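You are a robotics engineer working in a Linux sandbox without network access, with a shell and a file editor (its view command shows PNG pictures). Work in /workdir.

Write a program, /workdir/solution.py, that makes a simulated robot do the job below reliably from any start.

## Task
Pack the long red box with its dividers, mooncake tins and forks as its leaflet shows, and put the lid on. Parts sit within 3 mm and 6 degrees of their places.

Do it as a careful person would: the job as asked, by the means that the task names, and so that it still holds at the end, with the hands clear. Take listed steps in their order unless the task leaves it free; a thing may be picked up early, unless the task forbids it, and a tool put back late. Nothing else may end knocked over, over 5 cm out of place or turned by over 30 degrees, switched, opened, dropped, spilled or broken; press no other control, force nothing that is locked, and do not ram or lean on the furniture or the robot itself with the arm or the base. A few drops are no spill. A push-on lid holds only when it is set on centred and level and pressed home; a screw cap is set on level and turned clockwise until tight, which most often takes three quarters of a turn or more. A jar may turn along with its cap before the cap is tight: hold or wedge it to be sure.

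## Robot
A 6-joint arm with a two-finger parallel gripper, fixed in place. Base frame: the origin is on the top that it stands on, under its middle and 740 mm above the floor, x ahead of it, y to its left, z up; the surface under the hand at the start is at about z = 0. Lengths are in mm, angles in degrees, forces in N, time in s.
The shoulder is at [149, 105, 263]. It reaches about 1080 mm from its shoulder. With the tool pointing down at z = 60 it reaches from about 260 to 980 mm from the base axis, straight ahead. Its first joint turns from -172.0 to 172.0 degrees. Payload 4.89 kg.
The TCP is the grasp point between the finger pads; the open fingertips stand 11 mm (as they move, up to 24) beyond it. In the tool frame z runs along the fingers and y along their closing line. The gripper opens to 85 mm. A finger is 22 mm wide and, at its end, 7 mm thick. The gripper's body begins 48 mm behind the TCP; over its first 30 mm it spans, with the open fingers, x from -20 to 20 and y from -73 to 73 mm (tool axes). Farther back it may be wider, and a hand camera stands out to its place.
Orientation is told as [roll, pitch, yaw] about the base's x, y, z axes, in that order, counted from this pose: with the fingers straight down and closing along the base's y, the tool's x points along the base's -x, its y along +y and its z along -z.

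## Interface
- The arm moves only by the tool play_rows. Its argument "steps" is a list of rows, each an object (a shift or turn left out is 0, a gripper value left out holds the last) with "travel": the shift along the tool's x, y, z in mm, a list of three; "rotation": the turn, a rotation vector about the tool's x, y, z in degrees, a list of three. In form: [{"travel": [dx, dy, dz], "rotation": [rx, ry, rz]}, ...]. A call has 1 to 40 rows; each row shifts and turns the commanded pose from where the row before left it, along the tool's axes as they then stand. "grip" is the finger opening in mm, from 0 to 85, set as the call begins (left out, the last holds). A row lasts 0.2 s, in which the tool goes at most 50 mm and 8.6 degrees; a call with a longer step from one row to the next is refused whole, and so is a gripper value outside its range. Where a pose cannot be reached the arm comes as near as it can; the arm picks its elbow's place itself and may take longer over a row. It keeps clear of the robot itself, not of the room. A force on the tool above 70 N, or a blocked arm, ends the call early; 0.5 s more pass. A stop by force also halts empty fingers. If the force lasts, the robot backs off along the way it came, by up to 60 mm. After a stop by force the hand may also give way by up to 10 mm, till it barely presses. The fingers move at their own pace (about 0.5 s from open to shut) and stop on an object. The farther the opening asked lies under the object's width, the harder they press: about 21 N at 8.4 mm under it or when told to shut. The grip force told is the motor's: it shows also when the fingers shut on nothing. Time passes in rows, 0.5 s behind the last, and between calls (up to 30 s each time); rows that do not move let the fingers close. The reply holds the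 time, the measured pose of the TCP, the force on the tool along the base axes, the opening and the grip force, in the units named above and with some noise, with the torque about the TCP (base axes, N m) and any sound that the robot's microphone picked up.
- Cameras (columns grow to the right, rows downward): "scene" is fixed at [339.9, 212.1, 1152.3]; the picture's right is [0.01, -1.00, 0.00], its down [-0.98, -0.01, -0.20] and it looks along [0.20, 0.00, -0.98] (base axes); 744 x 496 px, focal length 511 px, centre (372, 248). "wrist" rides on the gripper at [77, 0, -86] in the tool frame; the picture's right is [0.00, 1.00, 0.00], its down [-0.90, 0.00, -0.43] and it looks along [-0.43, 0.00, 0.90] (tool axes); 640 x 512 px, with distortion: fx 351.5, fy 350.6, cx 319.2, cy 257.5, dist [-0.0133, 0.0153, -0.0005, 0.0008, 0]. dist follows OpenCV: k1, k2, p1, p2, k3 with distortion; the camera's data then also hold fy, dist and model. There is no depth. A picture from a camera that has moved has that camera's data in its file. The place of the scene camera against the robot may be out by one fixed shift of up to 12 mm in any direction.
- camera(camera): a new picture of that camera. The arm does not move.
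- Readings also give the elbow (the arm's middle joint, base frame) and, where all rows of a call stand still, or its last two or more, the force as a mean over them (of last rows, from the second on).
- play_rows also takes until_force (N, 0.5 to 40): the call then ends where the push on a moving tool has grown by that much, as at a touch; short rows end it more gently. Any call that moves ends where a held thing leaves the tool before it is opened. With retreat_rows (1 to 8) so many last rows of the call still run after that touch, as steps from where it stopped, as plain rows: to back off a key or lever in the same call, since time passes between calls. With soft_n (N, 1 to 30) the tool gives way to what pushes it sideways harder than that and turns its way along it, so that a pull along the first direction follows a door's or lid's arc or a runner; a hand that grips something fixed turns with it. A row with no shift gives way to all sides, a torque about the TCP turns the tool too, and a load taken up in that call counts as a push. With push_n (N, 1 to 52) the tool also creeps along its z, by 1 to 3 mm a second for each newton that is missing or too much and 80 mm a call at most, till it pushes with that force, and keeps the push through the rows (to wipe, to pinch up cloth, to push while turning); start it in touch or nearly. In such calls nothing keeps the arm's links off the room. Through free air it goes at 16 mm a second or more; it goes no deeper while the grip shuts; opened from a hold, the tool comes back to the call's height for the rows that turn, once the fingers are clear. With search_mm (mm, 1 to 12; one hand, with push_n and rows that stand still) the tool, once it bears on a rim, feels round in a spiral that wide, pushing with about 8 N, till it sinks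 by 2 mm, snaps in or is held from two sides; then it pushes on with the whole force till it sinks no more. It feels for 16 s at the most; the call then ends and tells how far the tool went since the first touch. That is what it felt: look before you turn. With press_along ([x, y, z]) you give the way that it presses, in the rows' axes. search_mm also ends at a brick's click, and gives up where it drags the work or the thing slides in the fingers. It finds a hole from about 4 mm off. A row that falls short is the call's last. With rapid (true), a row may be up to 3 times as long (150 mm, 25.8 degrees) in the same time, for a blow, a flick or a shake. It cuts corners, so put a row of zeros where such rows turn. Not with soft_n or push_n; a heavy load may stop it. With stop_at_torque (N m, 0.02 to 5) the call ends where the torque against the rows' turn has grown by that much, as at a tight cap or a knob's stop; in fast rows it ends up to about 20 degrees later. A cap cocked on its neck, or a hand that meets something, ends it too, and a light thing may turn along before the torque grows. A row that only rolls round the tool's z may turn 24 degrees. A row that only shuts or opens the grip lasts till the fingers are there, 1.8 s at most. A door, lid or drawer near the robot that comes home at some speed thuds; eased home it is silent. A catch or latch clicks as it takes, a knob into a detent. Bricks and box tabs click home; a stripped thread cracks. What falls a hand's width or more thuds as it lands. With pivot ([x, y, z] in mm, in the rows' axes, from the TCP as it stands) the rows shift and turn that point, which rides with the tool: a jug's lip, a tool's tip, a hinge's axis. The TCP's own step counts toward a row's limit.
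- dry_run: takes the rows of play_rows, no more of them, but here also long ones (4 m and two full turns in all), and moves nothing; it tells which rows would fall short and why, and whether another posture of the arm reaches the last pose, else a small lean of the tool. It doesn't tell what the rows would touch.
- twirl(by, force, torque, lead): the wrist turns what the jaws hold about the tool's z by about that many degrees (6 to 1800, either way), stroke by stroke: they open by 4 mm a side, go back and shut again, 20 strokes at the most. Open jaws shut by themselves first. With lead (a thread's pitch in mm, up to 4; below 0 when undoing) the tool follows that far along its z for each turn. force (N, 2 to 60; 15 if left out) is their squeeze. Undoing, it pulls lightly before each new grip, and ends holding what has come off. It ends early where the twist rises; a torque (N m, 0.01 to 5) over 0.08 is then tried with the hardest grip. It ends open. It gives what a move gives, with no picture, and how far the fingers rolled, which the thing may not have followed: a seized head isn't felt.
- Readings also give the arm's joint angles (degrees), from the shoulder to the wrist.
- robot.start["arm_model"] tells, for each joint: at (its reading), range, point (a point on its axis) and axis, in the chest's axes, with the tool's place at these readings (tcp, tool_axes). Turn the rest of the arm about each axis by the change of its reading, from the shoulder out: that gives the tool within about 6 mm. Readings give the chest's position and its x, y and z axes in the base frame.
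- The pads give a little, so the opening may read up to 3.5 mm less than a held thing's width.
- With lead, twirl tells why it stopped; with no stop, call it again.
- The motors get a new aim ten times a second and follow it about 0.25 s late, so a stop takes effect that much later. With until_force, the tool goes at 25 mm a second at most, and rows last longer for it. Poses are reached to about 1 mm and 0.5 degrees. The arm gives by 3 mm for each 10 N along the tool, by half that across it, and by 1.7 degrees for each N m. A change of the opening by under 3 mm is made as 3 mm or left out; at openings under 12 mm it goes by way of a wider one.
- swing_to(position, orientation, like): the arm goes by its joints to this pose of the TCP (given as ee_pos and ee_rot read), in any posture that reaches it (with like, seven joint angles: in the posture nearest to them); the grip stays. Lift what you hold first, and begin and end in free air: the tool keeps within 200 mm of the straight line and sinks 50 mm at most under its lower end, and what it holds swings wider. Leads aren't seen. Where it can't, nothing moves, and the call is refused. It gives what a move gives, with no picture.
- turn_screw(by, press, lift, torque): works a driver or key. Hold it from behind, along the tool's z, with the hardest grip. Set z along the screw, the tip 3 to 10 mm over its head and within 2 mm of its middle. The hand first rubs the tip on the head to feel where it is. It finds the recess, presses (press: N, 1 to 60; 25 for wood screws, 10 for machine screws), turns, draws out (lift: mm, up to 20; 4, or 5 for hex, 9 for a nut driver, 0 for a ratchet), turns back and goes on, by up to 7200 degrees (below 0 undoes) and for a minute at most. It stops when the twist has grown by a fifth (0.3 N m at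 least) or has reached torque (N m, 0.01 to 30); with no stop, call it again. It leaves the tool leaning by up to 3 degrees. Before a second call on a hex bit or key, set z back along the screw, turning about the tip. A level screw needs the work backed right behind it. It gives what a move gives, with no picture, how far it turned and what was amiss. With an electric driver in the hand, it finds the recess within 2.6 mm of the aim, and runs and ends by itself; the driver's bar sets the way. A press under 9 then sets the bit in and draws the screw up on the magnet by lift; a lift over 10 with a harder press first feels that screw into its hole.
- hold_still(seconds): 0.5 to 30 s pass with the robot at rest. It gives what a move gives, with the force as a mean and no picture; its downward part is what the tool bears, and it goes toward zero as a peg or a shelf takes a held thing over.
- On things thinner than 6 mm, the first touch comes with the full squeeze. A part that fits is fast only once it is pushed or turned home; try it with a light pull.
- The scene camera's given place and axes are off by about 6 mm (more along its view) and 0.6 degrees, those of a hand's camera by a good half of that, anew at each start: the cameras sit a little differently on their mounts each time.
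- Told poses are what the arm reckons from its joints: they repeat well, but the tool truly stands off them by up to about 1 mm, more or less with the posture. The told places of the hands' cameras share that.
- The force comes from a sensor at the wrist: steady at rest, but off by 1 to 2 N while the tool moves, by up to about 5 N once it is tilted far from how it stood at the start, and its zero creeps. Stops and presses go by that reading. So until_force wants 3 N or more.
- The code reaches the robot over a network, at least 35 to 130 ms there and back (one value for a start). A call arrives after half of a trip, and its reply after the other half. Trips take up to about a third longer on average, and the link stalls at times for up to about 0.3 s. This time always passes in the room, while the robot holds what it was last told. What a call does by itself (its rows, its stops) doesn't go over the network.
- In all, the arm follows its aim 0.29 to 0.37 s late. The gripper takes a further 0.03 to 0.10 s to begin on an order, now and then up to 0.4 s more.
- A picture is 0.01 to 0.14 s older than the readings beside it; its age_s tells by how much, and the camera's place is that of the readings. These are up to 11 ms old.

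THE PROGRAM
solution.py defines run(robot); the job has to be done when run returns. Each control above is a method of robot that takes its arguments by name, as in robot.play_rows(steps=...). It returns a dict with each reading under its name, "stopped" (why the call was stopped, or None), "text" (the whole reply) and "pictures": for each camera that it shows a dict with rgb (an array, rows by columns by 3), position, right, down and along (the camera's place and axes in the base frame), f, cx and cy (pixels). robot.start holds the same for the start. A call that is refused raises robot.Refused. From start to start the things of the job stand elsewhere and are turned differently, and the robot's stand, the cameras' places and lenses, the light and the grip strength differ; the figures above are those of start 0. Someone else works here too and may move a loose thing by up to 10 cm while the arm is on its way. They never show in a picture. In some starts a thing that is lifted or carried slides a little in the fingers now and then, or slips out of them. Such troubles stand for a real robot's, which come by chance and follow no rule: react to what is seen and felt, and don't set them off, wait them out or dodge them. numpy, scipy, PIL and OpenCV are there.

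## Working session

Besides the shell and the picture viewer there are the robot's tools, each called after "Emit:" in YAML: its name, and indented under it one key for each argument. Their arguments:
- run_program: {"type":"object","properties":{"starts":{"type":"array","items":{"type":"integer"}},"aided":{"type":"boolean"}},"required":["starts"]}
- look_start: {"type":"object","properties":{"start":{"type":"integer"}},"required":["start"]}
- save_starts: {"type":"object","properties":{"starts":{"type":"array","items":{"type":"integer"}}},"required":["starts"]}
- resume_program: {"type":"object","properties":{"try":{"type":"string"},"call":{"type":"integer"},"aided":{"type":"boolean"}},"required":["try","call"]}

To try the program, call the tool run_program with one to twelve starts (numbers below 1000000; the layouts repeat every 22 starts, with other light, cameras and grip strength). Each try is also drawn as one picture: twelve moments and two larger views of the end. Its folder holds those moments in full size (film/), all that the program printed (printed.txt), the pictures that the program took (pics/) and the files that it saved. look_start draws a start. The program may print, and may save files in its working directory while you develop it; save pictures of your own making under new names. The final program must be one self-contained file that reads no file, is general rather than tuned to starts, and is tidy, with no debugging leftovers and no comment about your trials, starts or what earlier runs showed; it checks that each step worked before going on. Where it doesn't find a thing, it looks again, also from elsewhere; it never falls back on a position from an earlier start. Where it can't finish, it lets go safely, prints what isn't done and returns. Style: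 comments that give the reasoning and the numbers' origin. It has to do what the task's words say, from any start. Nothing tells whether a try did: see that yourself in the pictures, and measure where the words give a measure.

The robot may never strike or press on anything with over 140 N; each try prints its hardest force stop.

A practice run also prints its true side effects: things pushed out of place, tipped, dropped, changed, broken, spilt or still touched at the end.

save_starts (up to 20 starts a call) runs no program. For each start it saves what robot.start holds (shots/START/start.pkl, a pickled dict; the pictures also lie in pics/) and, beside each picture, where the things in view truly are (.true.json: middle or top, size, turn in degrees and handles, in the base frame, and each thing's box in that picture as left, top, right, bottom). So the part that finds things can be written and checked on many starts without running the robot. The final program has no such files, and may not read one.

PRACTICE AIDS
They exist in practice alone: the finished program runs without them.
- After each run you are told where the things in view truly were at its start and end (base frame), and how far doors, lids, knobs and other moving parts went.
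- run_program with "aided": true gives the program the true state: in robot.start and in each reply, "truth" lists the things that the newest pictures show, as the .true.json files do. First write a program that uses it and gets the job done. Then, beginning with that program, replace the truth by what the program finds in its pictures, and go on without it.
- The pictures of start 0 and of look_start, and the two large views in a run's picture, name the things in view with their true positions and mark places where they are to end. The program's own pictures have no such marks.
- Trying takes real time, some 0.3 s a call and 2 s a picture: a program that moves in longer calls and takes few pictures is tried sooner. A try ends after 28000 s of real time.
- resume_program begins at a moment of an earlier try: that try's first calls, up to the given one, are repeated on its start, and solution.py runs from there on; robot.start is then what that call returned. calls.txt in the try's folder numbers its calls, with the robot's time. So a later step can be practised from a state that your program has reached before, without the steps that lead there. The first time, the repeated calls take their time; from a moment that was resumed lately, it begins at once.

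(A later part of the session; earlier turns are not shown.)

```bash
cd /workdir/dev; cat p9_debug.py; echo -------; cat ksim.py; echo ------; cat st.py; echo -----; cat p8_drop.py
```

```text
# ======== development only ========
import pickle, time, traceback
np.set_printoptions(precision=1, suppress=True, linewidth=160)
LOG = open('log.txt', 'w')
STATE = {'n': 0}; VIEWS = []
_print = print
def log(*a):
    _print(*a, file=LOG, flush=True)
def tw(m): return np.r_[m[:3, 3], Rotation.from_matrix(m[:3, :3]).as_rotvec(degrees=True)]
class Spy:
    def __init__(self, robot):
        self.robot, self.start, self.Refused = robot, robot.start, robot.Refused
    def __getattr__(self, name):
        def call(**k):
            STATE['n'] += 1
            r = getattr(self.robot, name)(**k)
            if name == 'camera':
                b = STATE.get('bench'); STATE['pic'] = STATE.get('pic', 0) + 1
                log(f"  #{STATE['n']} camera {k['camera']} p{STATE['pic']}")
                if b: VIEWS.append(dict(n=STATE['n'], tool=b.arm.tool, opening=b.arm.opening, truth=r.get('truth'), t=b.arm.reply['time_s'], mount=b.mount, held=b.held and (b.things.index(b.held), b.held.in_hand), things=[(t.kind.name, t.frame) for t in b.things]))
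            elif r.get('stopped') or r.get('heard') or any('reach' in key for key in r):
                log(f"  #{STATE['n']} {name} t={r.get('time_s')} pos={r.get('ee_pos')} open={r.get('opening')} F={r.get('wrist_force')} stopped={str(r.get('stopped')).replace('the force on the tool changed by as much as was asked; the commanded pose now lies on the row', 'FORCE').replace(chr(39) + 's line, as far along as the tool got', '')} heard={r.get('heard')}", [(key, r[key]) for key in r if 'reach' in key])
            return r
        return call
_fit = fit
def fit(kind, views, frame, *a, **k):
    r = _fit(kind, views, frame, *a, **k)
    import sys
    who = sys._getframe(1).f_code.co_name
    if who not in ('measure', 'detect') and not (who == '<genexpr>' and r[1] < .5): log(f'    fit[{who}] {kind} q={r[1]:.2f} d={tw(inv(frame) @ r[0])} sd={r[2]}')
    return r
def traced(cls, name, show):
    f = getattr(cls, name)
    def g(self, *a, **k):
        log(f"{name} #{STATE['n']} t={self.arm.reply['time_s']} cpu={time.process_time():.0f}", show(self, *a))
        STATE['bench'] = getattr(self, 'bench', self)
        if name in SAVE: dump(self.bench if hasattr(self, 'bench') else self, f"state{STATE['n']}.pkl")
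        try:
            r = f(self, *a, **k)
            return r
        except Trouble as e:
            log(f'  TROUBLE in {name}: {e}'); raise
    setattr(cls, name, g)
SAVE = ('pack',)
def dump(b, file):
    pickle.dump(dict(things=[(t.kind.name, t.frame) for t in b.things], points=b.points.astype(np.int16), mount=b.mount, middle=b.middle, start=b.start, camera=b.camera, tool=b.arm.tool), open(file, 'wb'))
def th(t): return f'{t.kind} at {t.position} yaw {yaw_of(t.frame):.1f}'
def hd(h): return f'hold {h[:3, 3]} yaw {yaw_of(h @ DOWN):.0f} lean {tilt_of(h @ DOWN):.0f}'
traced(Bench, 'overview', lambda s, t, *a: f'{t} missing {list(map(str, s.missing()))}')
traced(Bench, 'calibrate', lambda s: f'{len(s.points)} points')
traced(Bench, 'locate', lambda s, t: th(t))
traced(Packer, 'pack', lambda s, k, p, *a: f'{k.kind} mount {tw(s.bench.mount)}')
traced(Packer, 'take', lambda s, t, h, *a: th(t) + ' ' + hd(h))
traced(Packer, 'put', lambda s, t, g, *a: f'open {s.arm.opening} grip {s.arm.reply["grip_force"]}')
traced(Packer, 'level', lambda s, t: '')
_moved = Bench.moved
def moved(self, thing, frame):
    if gap(thing.frame, frame)[0] > 8: log(f'  MOVED {thing.kind} {tw(inv(thing.frame) @ frame)}')
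    _moved(self, thing, frame)
Bench.moved = moved
traced(Packer, 'recover', lambda s: f'open {s.arm.opening} at {s.arm.tool[:3, 3]}')
def print(text):
    log('  >>', text)
    if 'from its place' not in text: _print(text[:110])
_run = run
def run(robot):
    try: _run(Spy(robot))
    finally: pickle.dump(VIEWS, open('views.pkl', 'wb'))
    log(f'end cpu={time.process_time():.0f}')
-------
# kinematic dry run of the planner on the true layouts: ksim.py seed(0 = as is) layout...
import sys,pickle,json,glob,time,types,os
src=''.join(open(f'/workdir/dev/{f}').read() for f in ('p1_core.py','p2_vision.py','p3_bench.py','p4_job.py')); exec(src)
np.set_printoptions(precision=0,suppress=True,linewidth=170)
KN={'long red box':BOX,'long gold divider':LONG,'short gold divider':SHORT,'fork carton':CARTON,'red mooncake tin':RED,'gold mooncake tin':GOLD,'green mooncake tin':GREEN,'blue mooncake tin':BLUE,'long red lid':LID,'divider holder':HOLDER}
def layout(s):
    T=[t for f in glob.glob(f'/workdir/shots/{s}/pics/*.true.json') for t in (lambda j: j['things'] if isinstance(j,dict) and 'things' in j else j)(json.load(open(f)))]
    T=list({(t['name'],tuple(t['centre'])):t for t in T}.values())
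    L=[(KN[t['name']],pose(*t['centre'][:2],t['foot_top_z'][0],t['yaw']+(90 if KN[t['name']] in(CARTON,HOLDER) else 0))) for t in T if t['name'] in KN]
    h=[f for k,f in L if k is HOLDER] or [f@pose(0,-42,-5) for k,f in L if k is LONG]
    return [(k,f) for k,f in L if k not in (HOLDER,LONG,SHORT)]+[(HOLDER,h[0])]+[(k,h[0]@sl) for k,sl in HOLDER.slots]
class Dummy:
    def __init__(s,eye): s.eye=eye
    def hide(s,*a): pass
class Fake:
    Refused=KeyError
    def __init__(s,start):
        s.start=start; s.tool=pose(*start['ee_pos'],*start['ee_rot'][::-1])@DOWN; s.open=85; s.rows=0; s.width=0; s.kin=Kinematics(start)
    def play_rows(s,steps,grip=None,**k):
        if grip is not None: s.open=max(grip,s.width)
        for r in steps:
            rot=r.get('rotation',[0,0,0]); assert norm(r['travel'])<=50 and norm(rot)<=8.6,r
            s.tool=s.tool@twist(np.r_[r['travel'],rot]); s.rows+=1
            if np.isnan(s.kin.joints(s.tool[None])).any(): NOTE.append(f'UNREACH {s.tool[:3,3]}')
        return dict(ee_pos=s.tool[:3,3].tolist(),ee_rot=Rotation.from_matrix((s.tool@inv(DOWN))[:3,:3]).as_euler('xyz',degrees=True).tolist(),opening=s.open,wrist_force=[0,0,0],stopped=None)
def look(self,past_load=True):
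    if self.held is not None: self.held.frame=self.arm.tool@self.held.in_hand
    return Dummy((self.arm.tool@self.camera)[:3,3])
Bench.look=look; Bench.confirm=lambda *a:True; Bench.recognise=lambda *a:True; Bench.survey=lambda s:None
Packer.in_hand=lambda s,t:s.bench.look(); Packer.is_placed=lambda s,t,p,v:s.error(t,p)[0]<1 and s.error(t,p)[1]<1
Arm.feel=lambda s,g,st,l=0:not s.play(line(s.tool,g,10))
_take=Packer.take;_put=Packer.put
def take(s,t,h):
    s.arm.robot.width=GRIPS[t.kind].width; lean=tilt_of(h@DOWN); off=norm((h@pose(z=fingertip(GRIPS[t.kind].width)))[:2,3])
    if lean>15 or t.kind is CARTON and off>10: NOTE.append(f'{t.kind} lean {lean:.0f} off {off:.0f}')
    try: _take(s,t,h)
    except Trouble: NOTE.append(f'take {t.kind} {t.position}'); raise
def put(s,t,g,*a):
    if g.box is None: NOTE.append(f'regrip {t.kind}')
    _put(s,t,g,*a); s.arm.robot.width=0
Packer.take=take;Packer.put=put
def build(s,seed):
    start=pickle.load(open(f'/workdir/shots/{s}/start.pkl','rb')); P=Packer(Fake(start)); b=P.bench; b.unknown=[]
    G=np.eye(4)
    if seed:
        rng=np.random.default_rng(seed*100+s); G=pose(*rng.uniform(-40,40,2),0)@pose(*b.middle[:2],0,rng.uniform(-8,8))@pose(*-b.middle[:2])
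    b.things=[Thing(k,G@f) for k,f in layout(s)]
    st=[f for f in sorted(glob.glob(f'/workdir/runs/*/state*.pkl'),key=os.path.getmtime) if int(f.split('_start')[1].split('/')[0])%22==s]
    if st: b.points=apply(G,pickle.load(open(st[-1],'rb'))['points']); b.drop_points()
    return P
if __name__=='__main__':
  seed=int(sys.argv[1]); out=print
  for s in map(int,sys.argv[2:]) if len(sys.argv)>2 else range(22):
    NOTE=[]; print=lambda *a:NOTE.append(' '.join(map(str,a))); t=time.time(); P=build(s,seed)
    try: P.run(); r='ok'
    except Trouble as e: r=f'FAIL {e}'
    out(s,r,f'{time.time()-t:.0f}s pts {len(P.bench.points)} rows {P.arm.robot.rows}',list(dict.fromkeys(NOTE))[:7],flush=True)
------
# load a Packer from a saved state: P=load(run,file)
import sys; sys.argv=sys.argv[:1]
exec(open('/workdir/dev/ksim.py').read().split("if __name__")[0])
KIND={k.name:k for k in KN.values()}
NOTE=[]
def load(run,n=None):
    fs=sorted(glob.glob(f'/workdir/runs/{run}/state*.pkl'),key=lambda f:int(f.split('state')[1][:-4]))
    s=pickle.load(open(fs[-1] if n is None else f'/workdir/runs/{run}/state{n}.pkl','rb'))
    st=int(run.split('_start')[1])
    start=pickle.load(open(f'/workdir/shots/{st%22}/start.pkl','rb')); P=Packer(Fake(start)); b=P.bench; b.unknown=[]
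    b.things=[Thing(KIND[n],f) for n,f in s['things']]; b.points=s['points'].astype(float); b.middle=s['middle']; b.start=s['start']
    P.arm.tool=P.arm.robot.tool=s['tool']
    return P
-----


# ======== development only: drops things on purpose and photographs them ========
import pickle
DROPS = []
def collect(robot):
    P = Packer(robot); b, arm = P.bench, P.arm
    b.survey()
    rng = np.random.default_rng(int(abs(b.middle[0]) * 1000) % 100000)
    mode = 'div' if rng.random() < .5 else 'tin'
    print('mode ' + mode)
    for stage in STAGES:
        for kind, place in stage:
            thing = min((t for t in b.all(kind) if t not in P.done), key=lambda t: norm(t.position - b.box.position))
            P.done.append(thing)
            isdiv = isinstance(kind, Divider)
            if mode == 'div' and kind in TINS: continue
            drop = (mode == 'div' and rng.random() < (.5 if kind is LONG else 1)) if isdiv else rng.random() < .6 if kind in TINS else True
            try:
                if not drop:
                    P.pack(thing, place); continue
                b.locate(thing); hold, goal = P.plan(thing, place); P.take(thing, hold)
                tool = shifted(goal.frame() @ inv(thing.in_hand), z=85 if kind is LID else 62)
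                way = arm.route(tool, b.solids(), b.load())
                far = np.array([gap(p, tool)[0] for p in way])
                want = rng.uniform(10, 130) if kind in TINS else rng.uniform(0.05, .9) * far.max()
                k = max(int(np.argmax(far < want + 45)), 1)
                arm.play(way[:k], rest=0)
                rest = [p for p in line(arm.tool, way[min(k + 1, len(way) - 1)], 45)]
                if norm(rest[-1][:3, 3] - tool[:3, 3]) < want: arm.play(line(arm.tool, way[k], 45)[:1], rest=0)
                arm.play([shifted(arm.tool, *rng.uniform(-20, 20, 2))], rest=0)
                at = (arm.tool @ thing.in_hand)
                arm.play(rest, rest=2, grip=float(GRIPS[kind].loose + 8))
                b.held = None; thing.frame = pose(*at[:2, 3], 30, yaw_of(at))
                arm.move(shifted(arm.tool, z=50)); arm.grip(85)
                name = [n for n in ('long gold', 'short gold', 'fork', 'red moon', 'gold moon', 'green moon', 'blue moon', 'lid')][[LONG, SHORT, CARTON, RED, GOLD, GREEN, BLUE, LID].index(kind)]
                b.look_at(apply(pose(*at[:2, 3], 20), LID.corners() * .6), 380)
                def mine():
                    c = [t for t in VIEWS[-1]['truth'] if name in t['name'] and not any(norm(apply(o.frame, kind.size * [0, 0, .5]) - t['centre']) < 8 for o in b.all(kind) if o is not thing)]
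                    return min(c, key=lambda t: norm(np.array(t['centre'][:2]) - at[:2, 3])) if c else None
                t = mine(); first = STATE['pic']
                if t is None: print(f'{kind} gone'); b.things.remove(thing); continue
                c = np.array(t['centre']); thing.frame = pose(*(c - kind.size * [0, 0, .5]), yaw_of(at))
                for turn in range(0, 360, 90):
                    b.look_at(apply(pose(*c), RED.corners() * [1.5, 1.5, 0]), 230 + .4 * kind.size[0], side=pose(yaw=turn + 20, pitch=40)[:3, 2])
                DROPS.append(dict(kind=kind.name, index=b.things.index(thing), at=at, pics=list(range(first, STATE['pic'] + 1)), truth=t))
                print(f"{kind} p{first} {at[:3, 3].round()} -> {t['centre']} tilt {t['tilt']} z {t['foot_top_z']}")
                pickle.dump(DROPS, open('drops.pkl', 'wb'))
            except Trouble as e:
                print(f'{kind}: {e}')
                if b.held: arm.grip(70); b.held = None
                P.recover()
def run(robot):
    try: collect(Spy(robot))
    finally: pickle.dump(VIEWS, open('views.pkl', 'wb'))
```

```bash
cd /workdir/dev; sed -n 255,320p p4_job.py
```

```text
    # ----- handling

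    def check_fallen(self, thing):
        """Follows a fallen part in a view from just above it; a tin on its side may still be rolling."""
        screens = self.bench.screens(thing)
        frame, quality = thing.shape.refine([self.bench.look().balance()], thing.frame, (16, 12, 8, 5, 3, 2),
                                            screens, FIXED)
        shift = (frame - thing.frame)[:2, 3]
        if thing.kind.is_round and quality > Fallen.GOOD and norm(shift) > 3:
            thing.frame = shifted(thing.frame, *shift)

    def take(self, thing, grip, number):
        """Grips the thing and lifts it clear."""
        bench, arm, aim = self.bench, self.arm, grip.aims[number]
        thing.tried.append(grip.holds[number])
        # A fallen part's place is less sure, so the fingers open wider where there is room.
        arm.grip(next(wide for wide in grip.wide + thing.has_fallen * np.array([20, 10, 4, 0]) if wide == grip.wide
                      or min(self.planner.room(thing, (thing.frame @ aim @ pose(z=-4))[None], wide)) > 3))
        bench.travel(backed(thing.frame @ aim, 50, thing.has_fallen))
        if thing.has_fallen:
            self.check_fallen(thing)
        elif not bench.confirm(thing, bench.look()):
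            raise Trouble(f'the {thing.kind} is not where it was')
        target = thing.frame @ aim
        arm.settle(backed(target, 26, thing.has_fallen))
        # To bite a flat divider's 3 mm edges, the tips go on till they touch what it lies on.
        arm.feel(target @ pose(z=4 * (grip.width == 26)), 3)
        if (inv(target) @ arm.tool)[2, 3] < -2.5:
            raise Trouble(f'the fingers met something on their way to the {thing.kind}')
        arm.grip(grip.tight)
        # The pads give, so the opening may read up to 3.5 mm less than the width.
        if not max(grip.width - 4, 1.5) < arm.opening < grip.width + 2.5:
            raise Trouble(f'the fingers did not shut on the {thing.kind}')
        bench.held, thing.grip, thing.in_hand = thing, grip, inv(grip.holds[number])
        thing.in_hand[2, 3] += (inv(arm.tool) @ target)[2, 3]
        if not thing.has_fallen:
            thing.origin = thing.frame
        # A slow lift clears the box's rim, or as much as the robot's overhanging plate allows.
        lifts = np.array([shifted(arm.tool, z=height) for height in range(32, 8, -4)])
        arm.move(lifts[(clearance(arm.kin, lifts, grip.width, [], bench.load()) > 4).argmax()], 6)
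        if thing.has_fallen and grip.width == 3:
            self.level(thing)

    def let_go(self, thing, frame):
        self.arm.grip(thing.grip.loose)
        self.bench.held, thing.frame = None, frame
        # A hand that isn't upright may have a finger under the part.
        is_aslant = abs(self.arm.tool[2, 1]) > 0.4
        self.arm.move(backed(self.arm.tool, 40, is_aslant), 8)

    def set_down(self, thing, goal):
        """Lowers the held thing till it touches, at a goal outside the box, and lets go."""
        target = goal @ inv(thing.in_hand)
        self.bench.travel(shifted(target, z=30))
        # It may sit higher or lower in the fingers than is known, but they have to stay off the table.
        lows = np.array([shifted(target, z=height) for height in range(-8, 3)])
        self.arm.feel(lows[(clearance(self.arm.kin, lows, thing.grip.width, []) > 0).argmax()], 3)
        self.arm.move(shifted(self.arm.tool, z=1))
        thing.has_fallen = tilt_of(goal) > 1 or goal[2, 3] > 1 or thing.has_fallen and thing.kind.is_round
        self.let_go(thing, goal)

    def drag(self, thing):
        """Draws a fallen part that no grip can get at toward open ground, under the shut fingertips."""
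        arm, top = self.arm, thing.middle + (0, 0, np.abs(thing.frame[2, 1:3]) @ thing.kind.size[1:] / 2)
        starts = [(top + along * thing.frame[:3, 0], yaw_of(thing.frame) + turn) for turn in range(0, 360, 45)
                  for along in ([0] if thing.kind.is_round else thing.kind.size[0] * np.array([0, -0.2, 0.2]))]
```

```bash
cd /workdir/dev; sed -n 1,380p p2_vision.py
```

```text
# --------------------------------------------------------------------------
# Pictures
# --------------------------------------------------------------------------

# The table's wood, which is the background of every thing.
WOOD = np.float32([190, 158, 115])


def twist(step):
    """The pose for a small shift (mm) and turn (rotation vector, degrees)."""
    result = pose(*step[:3])
    result[:3, :3] = Rotation.from_rotvec(step[3:], degrees=True).as_matrix()
    return result


def blur(image, sigma):
    return cv2.GaussianBlur(image, (0, 0), sigma)


def hues(rgb):
    """Shares of red and blue, which shadows hardly change, and a little of the brightness."""
    total = rgb.sum(-1) + 30
    return np.stack([(rgb[..., 0] + 10) / total, 2 * (rgb[..., 2] + 10) / total,
                     0.12 * np.log(total)], -1)


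def is_blocked(eye, points, low, high):
    """Which lines of sight through the points cross a block, and which do so before the point."""
    with np.errstate(divide='ignore', invalid='ignore'):
        a, b = (low - eye) / (points - eye), (high - eye) / (points - eye)
    enter, leave = np.minimum(a, b).max(-1), np.maximum(a, b).min(-1)
    return enter < leave, (enter < leave) & (enter < 1) & (leave > 0)


class View:
    """A picture without lens distortion.  Its fourth channel is 1 where the room is seen."""

    def __init__(self, picture, mount=np.eye(4)):
        self.told = pose(*picture['position'])
        axes = np.column_stack([picture['right'], picture['down'], picture['along']])
        self.told[:3, :3] = Rotation.from_matrix(axes).as_matrix()
        self.camera = self.told @ mount
        self.focal = picture['f']
        self.lens = np.array([[self.focal, 0, picture['cx']],
                              [0, picture.get('fy', self.focal), picture['cy']], [0, 0, 1]])
        rgb = picture['rgb'].astype(np.float32)
        maps = cv2.initUndistortRectifyMap(self.lens, np.array(picture.get('dist', [0.0] * 5)), None,
                                           self.lens, rgb.shape[1::-1], cv2.CV_32FC1)
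        self.image = cv2.remap(np.dstack([rgb, np.ones_like(rgb[..., 0])]), *maps, cv2.INTER_CUBIC)
        np.clip(self.image, 0, 255, out=self.image)

    @property
    def eye(self):
        return self.camera[:3, 3]

    def pixels(self, points):
        local = apply(inv(self.camera), points) @ self.lens.T
        return (local[..., :2] / np.maximum(local[..., 2:], 1)).astype(np.float32)

    def pixel_size(self, points):
        return norm(points - self.eye, axis=-1) / self.focal

    def hide(self, points, margin=3):
        """Masks what a convex thing covers."""
        mask = np.zeros(self.image.shape[:2], np.uint8)
        hull = cv2.convexHull(np.round(self.pixels(points)).astype(np.int32))
        cv2.fillConvexPoly(mask, hull, 1)
        cv2.polylines(mask, [hull], True, 1, 2 * margin)
        self.image[..., 3] *= 1 - mask

    def hide_hand(self, tool, opening):
        """Masks the fingers and the palm; their outlines are traced in wrist pictures."""
        half, tip = opening / 2, fingertip(opening)
        pad = [(11, half, tip), (11, half + 7, tip), (11, half, tip - 38), (11, half + 14, tip - 22),
               (11, half + 20, tip - 42)]
        links = [(19, half + 2, tip - 42), (19, half + 34, tip - 42), (19, 5, -66), (19, 75, -80)]
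        for side in (-1, 1):
            for outline in (pad, links):
                self.hide(apply(tool, [(x * face, y * side, z)
                                       for x, y, z in outline for face in (-1, 1)]))
        self.hide(apply(tool, list(itertools.product((-30, 32), (-40, 40), (-64, -80)))))

    def at(self, points):
        """Colours at a table of points, and whether they are seen."""
        values = cv2.remap(self.image, self.pixels(points), None, cv2.INTER_LINEAR)
        return values[..., :3], values[..., 3] > 0.95

    def balance(self):
        """Takes out the light's colour and strength, going by the table's wood."""
        rgb = self.image[::4, ::4, :3][self.image[::4, ::4, 3] > 0.95]
        wood = rgb[(norm((hues(rgb) - hues(WOOD))[:, :2], axis=1) < 0.08) & (rgb.sum(1) > 150)]
        if len(wood) > 500:
            self.image[..., :3] *= WOOD / np.median(wood, 0)
        return self

    def plan(self, frame, count, step):
        """The frame's xy plane as seen from above: (2 * count + 1) samples each way."""
        finer = int(np.clip(np.ceil(step / self.pixel_size(frame[:3, 3])), 1, 4))
        size = 2 * np.array(count) + 1
        first = -np.array(count) * step - step * (1 - 1 / finer) / 2
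        grid = [[step / finer, 0, first[0]], [0, step / finer, first[1]], [0, 0, 1]]
        warp = self.lens @ (inv(self.camera) @ frame)[:3, [0, 1, 3]] @ grid
        values = cv2.warpPerspective(self.image, warp, tuple(size * finer),
                                     flags=cv2.INTER_LINEAR | cv2.WARP_INVERSE_MAP)
        values = cv2.resize(values, tuple(size), interpolation=cv2.INTER_AREA)
        return values[..., :3], values[..., 3] > 0.95


# --------------------------------------------------------------------------
# What the things look like.  All sizes are measured in rectified close-ups.
# --------------------------------------------------------------------------

# Spreads of x, y, z, roll, pitch and yaw round a first guess.
FIXED = 1e-3
STANDING = 20, 20, FIXED, FIXED, FIXED, 10      # it stands on a known level
RESTING = 10, 10, 5, 5, 5, 10                   # it may also have caught on something


def strokes(text, x=0.0):
    """Polylines from 'x,y x,y ...; x,y ...', moved along x."""
    return [np.array([pair.split(',') for pair in part.split()], float) + [x, 0]
            for part in text.split(';')]


def scallops(radius, x=0.0):
    """The mooncake outline of twelve arcs; radius is that of their tips."""
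    angle = np.radians(np.arange(0, 360.1, 2.5))
    length = radius * (0.9 + 0.1 * np.abs(np.cos(6 * angle)))
    return np.column_stack([x + length * np.cos(angle), length * np.sin(angle)])


def rectangle(x, y):
    return np.array([(x, y), (-x, y), (-x, -y), (x, -y), (x, y)], float)


def relief(image, seen, fine, coarse):
    """Local contrast alone, so that glare and shadow drop out; the widths are in samples."""
    mask = np.float32(seen)

    def mean(values, width):
        return blur(values * mask, width) / np.maximum(blur(mask, width), 1e-3)

    band = mean(image, fine) - mean(image, coarse)
    # Less than 2 % of the ink's contrast is noise.
    return mask * band / np.sqrt(mean(band ** 2, 2 * coarse) + 0.02 ** 2)


class Pattern:
    """A template for searching a level plane; features turns a plan view into its like."""

    def __init__(self, template, features, level, step):
        self.template, self.features, self.level, self.step = template, features, level, step

    def spot(self, view, frame, radius, yaws, most=1):
        """The likeliest places round the frame, as (likeness, frame), the best first."""
        shape = self.template.shape[1::-1]
        corner = np.array(shape) // 2
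        count = int(radius / self.step + norm(corner))
        plan = self.features(*view.plan(frame @ pose(z=self.level), (count, count), self.step))
        hits = []
        for yaw in yaws:
            turned = cv2.warpAffine(plan, cv2.getRotationMatrix2D((count, count), yaw, 1),
                                    plan.shape[:2], borderMode=cv2.BORDER_REPLICATE)
            # Likeness is 1 for the same pattern at the same contrast, so faint ones don't count.
            spread = (cv2.blur(turned ** 2, shape) - cv2.blur(turned, shape) ** 2
                      + self.template.var((0, 1)))[corner[1]:-corner[1], corner[0]:-corner[0]]
            likeness = (cv2.matchTemplate(turned, self.template, cv2.TM_CCOEFF)
                        * 2 / (np.atleast_3d(spread).sum(2) * np.prod(shape)))
            x, y = np.meshgrid(*[np.arange(c - count, count - c + 1) * self.step for c in corner])
            likeness[np.hypot(x, y) > radius] = -1
            for _ in range(most):
                _, best, _, (column, row) = cv2.minMaxLoc(likeness)
                cv2.circle(likeness, (column, row), int(corner[1]), -1, -1)
                hits.append((best, frame @ pose(yaw=yaw) @ pose(x[row, column], y[row, column])))
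        kept = []
        for hit in sorted(hits, key=lambda hit: -hit[0]):
            if len(kept) < most and not any(
                    (np.abs(inv(other) @ hit[1])[:2, 3] < corner * self.step).all() for _, other in kept):
                kept.append(hit)
        return kept


class Kind:
    """A kind of thing: its size and colour, and how it is searched for."""

    is_round = False
    STILL_THERE = 0.55      # where a thing is expected, a match that glare has halved will do

    def __init__(self, name, size, colour):
        self.name, self.size, self.colour = name, np.array(size, float), np.float32(colour)

    def __str__(self):
        return self.name

    def places(self, step, margin):
        """A grid in the thing's xy plane, out to a margin round it."""
        count = np.ceil((self.size[:2] / 2 + margin) / step)
        return np.dstack(np.meshgrid(*[np.arange(-n, n + 1) * step for n in count]))

    def covers(self, places, margin=0.0):
        if self.is_round:
            return norm(places[..., :2], axis=-1) < self.size[0] / 2 + margin
        return (np.abs(places[..., :2]) < self.size[:2] / 2 + margin).all(-1)

    def spot(self, view, centre, radius, most):
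        """Candidates within a radius of the centre and on its level, as (likeness, frame)."""
        return self.pattern.spot(view, pose(*centre), radius, self.yaws, most)

    def corners(self):
        if self.is_round:
            angle = np.radians(np.arange(0, 360, 30))
            outline = np.column_stack([np.cos(angle), np.sin(angle)]) * self.size[:2] / 2
        else:
            outline = rectangle(*self.size[:2] / 2)[:4]
        return np.array([(x, y, z) for x, y in outline for z in (0, self.size[2])])

    def solid(self, frame):
        return Solid(frame, self.size, self.is_round)


class Printed(Kind):
    """A thing that is measured by the print on its top."""

    GOOD = 0.65             # correlation with the print; other things stay under 0.55
    yaws = range(0, 360, 6)
    turns = [turn + nudge for turn in (0, 180) for nudge in range(-9, 10, 3)]

    def __init__(self, name, size, colour, ink, lines, detail, bare=0):
        """lines holds (width, polylines); detail is the step at which the print is sampled;
        bare is the radius of a middle part that is left out."""
        super().__init__(name, size, colour)
        self.contrast, self.lines, self.detail = np.float32(ink) - self.colour, lines, detail
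        places = self.places(detail, 0)
        self.print = self.inked(places)
        self.face = self.covers(places, -1.2) & (norm(places, axis=-1) >= bare)
        self.points = np.dstack([places, np.full(self.face.shape, self.size[2])])
        places = self.places(2.5 * detail, -2)
        self.pattern = Pattern(relief(self.inked(places), self.covers(places), 1.2, 3),
                               lambda rgb, seen: relief(self.inkiness(rgb), seen, 0.8, 3),
                               self.size[2], 2.5 * detail)

    def inked(self, places):
        """How much ink each place bears; drawn eight times as fine, for true line widths."""
        step = (places[0, 1, 0] - places[0, 0, 0]) / 8
        canvas = np.zeros(np.array(places.shape[:2]) * 8, np.uint8)
        for width, polylines in self.lines:
            curves = [np.int32(np.round((curve - places[0, 0]) / step + 3.5)) for curve in polylines]
            cv2.polylines(canvas, curves, False, 1, max(1, round(width / step) - 1))
        return cv2.resize(np.float32(canvas), places.shape[1::-1], interpolation=cv2.INTER_AREA)

    def inkiness(self, rgb):
        return rgb @ self.contrast / (self.contrast @ self.contrast)

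    def evidence(self, view, frame, reach, screens=()):
        """Compares the picture with the print, both blurred to match the reach (pixels)."""
        top = frame @ pose(z=self.size[2])
        rgb, seen = view.plan(top, np.array(self.face.shape[::-1]) // 2, self.detail)
        seen &= self.face
        if seen.sum() < 0.15 * self.face.sum():
            return NO_EVIDENCE
        pixel = view.pixel_size(top[:3, 3]) / self.detail
        sigma = max(0.4 * reach * pixel, 0.7)
        found = relief(self.inkiness(rgb), seen, sigma, sigma + 5)
        wanted = relief(blur(self.print, pixel), seen, sigma, sigma + 5)
        seen = cv2.erode(np.uint8(seen), None) > 0
        slope = np.dstack(np.gradient((found + wanted) / 2, self.detail)[::-1])[seen]
        points, found, wanted = self.points[seen], found[seen], wanted[seen]
        # A point that rises moves across the plan view, away from the camera.
        ray = points - apply(inv(frame), view.eye)
        normals = np.column_stack([slope, -(slope * ray[:, :2]).sum(1) / ray[:, 2]])
        quality = found @ wanted / (norm(found) * norm(wanted) + 1e-6)
        # Blurred neighbours tell the same, so they share their weight.
        return points, normals / sigma, (wanted - found) / sigma, quality

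    def measure(self, view, frame, radius=12):
        """The frame of a level thing near the guess, and the quality of the match."""
        frame = self.pattern.spot(view, frame, radius, self.turns)[0][1]
        return fit(self, [view], frame, reaches=(4, 3, 2, 2))[:2]


class Tin(Printed):
    GOOD = 0.8              # a tin gives 0.85 to 0.99, the ring of another kind up to 0.7
    is_round = True
    yaws = 0, 45, 90, 135
    turns = range(0, 360, 10)

    def __init__(self, name, colour, ink, lettering):
        super().__init__(f'{name} tin', (51, 51, 42), colour, ink,
                         [(2.1, [scallops(21.1)]), (1.6, strokes(lettering))], 0.5)

    def has_hue(self, view, frame):
        """Whether the ground inside the ring has about this tin's hue, which glare leaves as it is."""
        ground = np.pad(scallops(16.5), ((0, 0), (0, 1)), constant_values=self.size[2])
        tint = np.median(view.at(apply(frame, [ground]))[0][0], 0)
        return tint.std() > 3 and np.corrcoef(tint, self.colour)[0, 1] > 0.5

    def spot(self, view, centre, radius, most):
        return [(likeness, frame) for likeness, frame in super().spot(view, centre, radius, 12)
                if likeness > 0.25 and self.has_hue(view, frame)][:most]

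    def measure(self, view, frame, radius=12):
        """The ring fits every 30 degrees and every kind of tin, so the lettering decides."""
        frame = super().measure(view, frame, radius)[0]
        rivals = [(tin, frame @ pose(yaw=turn))
                  for tin in TINS if tin.has_hue(view, frame) for turn in range(0, 360, 30)]
        tin, frame = max(rivals, key=lambda rival: rival[0].evidence(view, rival[1], 1)[3],
                         default=(None, frame))
        return fit(self, [view], frame, reaches=(2, 2))[:2] if tin is self else (frame, 0.0)


class Carton(Printed):
    """Wood grain passes for dark print, so the carton's print is told by its redness."""

    GOOD = 0.76             # the carton gives 0.83 or more, the grain up to 0.65

    def __init__(self, lettering):
        super().__init__('fork carton', (122, 24, 38), (235, 220, 185), (170, 60, 50),
                         [(0.8, [rectangle(58.4, 9.5)]), (1.6, strokes(lettering))], 0.5)
        # Scaled down, faint patterns sink into what counts as noise.
        self.pattern.features = lambda rgb, seen: relief(0.3 * self.inkiness(rgb), seen, 0.8, 3)

    def inkiness(self, rgb):
        redness = np.float32([1, -1.1, 0])
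        return rgb @ redness / (self.contrast @ redness)


class Plain(Kind):
    """A thing that is measured by the outline of its blocks."""

    GOOD = 0.55             # share of the outline that is found within a pixel
    HEIGHT = FIXED          # how far its height may seem off

    def __init__(self, name, size, colour, channel, blocks=None):
        """channel weighs red, green and blue so that the thing outshines what is round it;
        blocks holds the lowest and the highest corner of each."""
        super().__init__(name, size, colour)
        self.channel = np.float32(channel)
        self.blocks = np.array(blocks or [self.corners()[[4, 1]]], float)
        edges = []
        for number, (low, high) in enumerate(self.blocks):
            for axis, first, second in itertools.product(range(3), (-1, 1), (-1, 1)):
                along, a, b = np.roll(np.eye(3), -axis, 0) * [[1], [first], [second]]
                half = (high - low) / 2
                # Each sample is averaged along its edge and stays off the corners.
                span = min(1.5, half[axis] / 5)
                last = half[axis] - 3 * span
                for s in np.linspace(-last, last, max(5, int(last / 2))):
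                    edges.append([(low + high) / 2 + half * (a + b) + s * along,
                                  along * span, a, b, [number] * 3])
        self.points, self.along, self.side_a, self.side_b, owner = np.array(edges).transpose(1, 0, 2)
        self.owner = owner[:, 0]

    def shine(self, rgb):
        return rgb @ self.channel

    def evidence(self, view, frame, reach, screens=()):
        """Looks for the outline within the reach (pixels); screens are solids that may hide it."""
        eye = apply(inv(frame), view.eye)
        ray = self.points - eye
        keep = (ray * self.side_a).sum(1) * (ray * self.side_b).sum(1) < 0
        for number, (low, high) in enumerate(self.blocks):
            keep &= (self.owner == number) | ~is_blocked(eye, self.points, low, high)[0]
        for solid in screens:
            keep &= ~solid.hides(view.eye, apply(frame, self.points))
        if not keep.any():
            return NO_EVIDENCE
        points, along, ray = self.points[keep], self.along[keep], ray[keep]
        normals = np.cross(along, ray)
        outward = np.sign((normals * (self.side_a + self.side_b)[keep]).sum(1))
        normals *= (outward / norm(normals, axis=1))[:, None]
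        pixel = (norm(ray, axis=1) / view.focal)[:, None]
        offsets = np.arange(-reach - 2.5, reach + 2.6, 0.25)
        across = points[:, None] + (normals * pixel)[:, None] * offsets[:, None]
        samples = [view.at(apply(frame, across + k * along[:, None])) for k in (-1, -0.5, 0, 0.5, 1)]
        profile = np.mean([self.shine(rgb) for rgb, _ in samples], 0)
        seen = np.all([visible for _, visible in samples], 0)
        fall = -4 * gaussian_filter1d(profile, 3, order=1)
        fall[~minimum_filter1d(seen, 21) | (np.abs(offsets) > reach)] = 0
```

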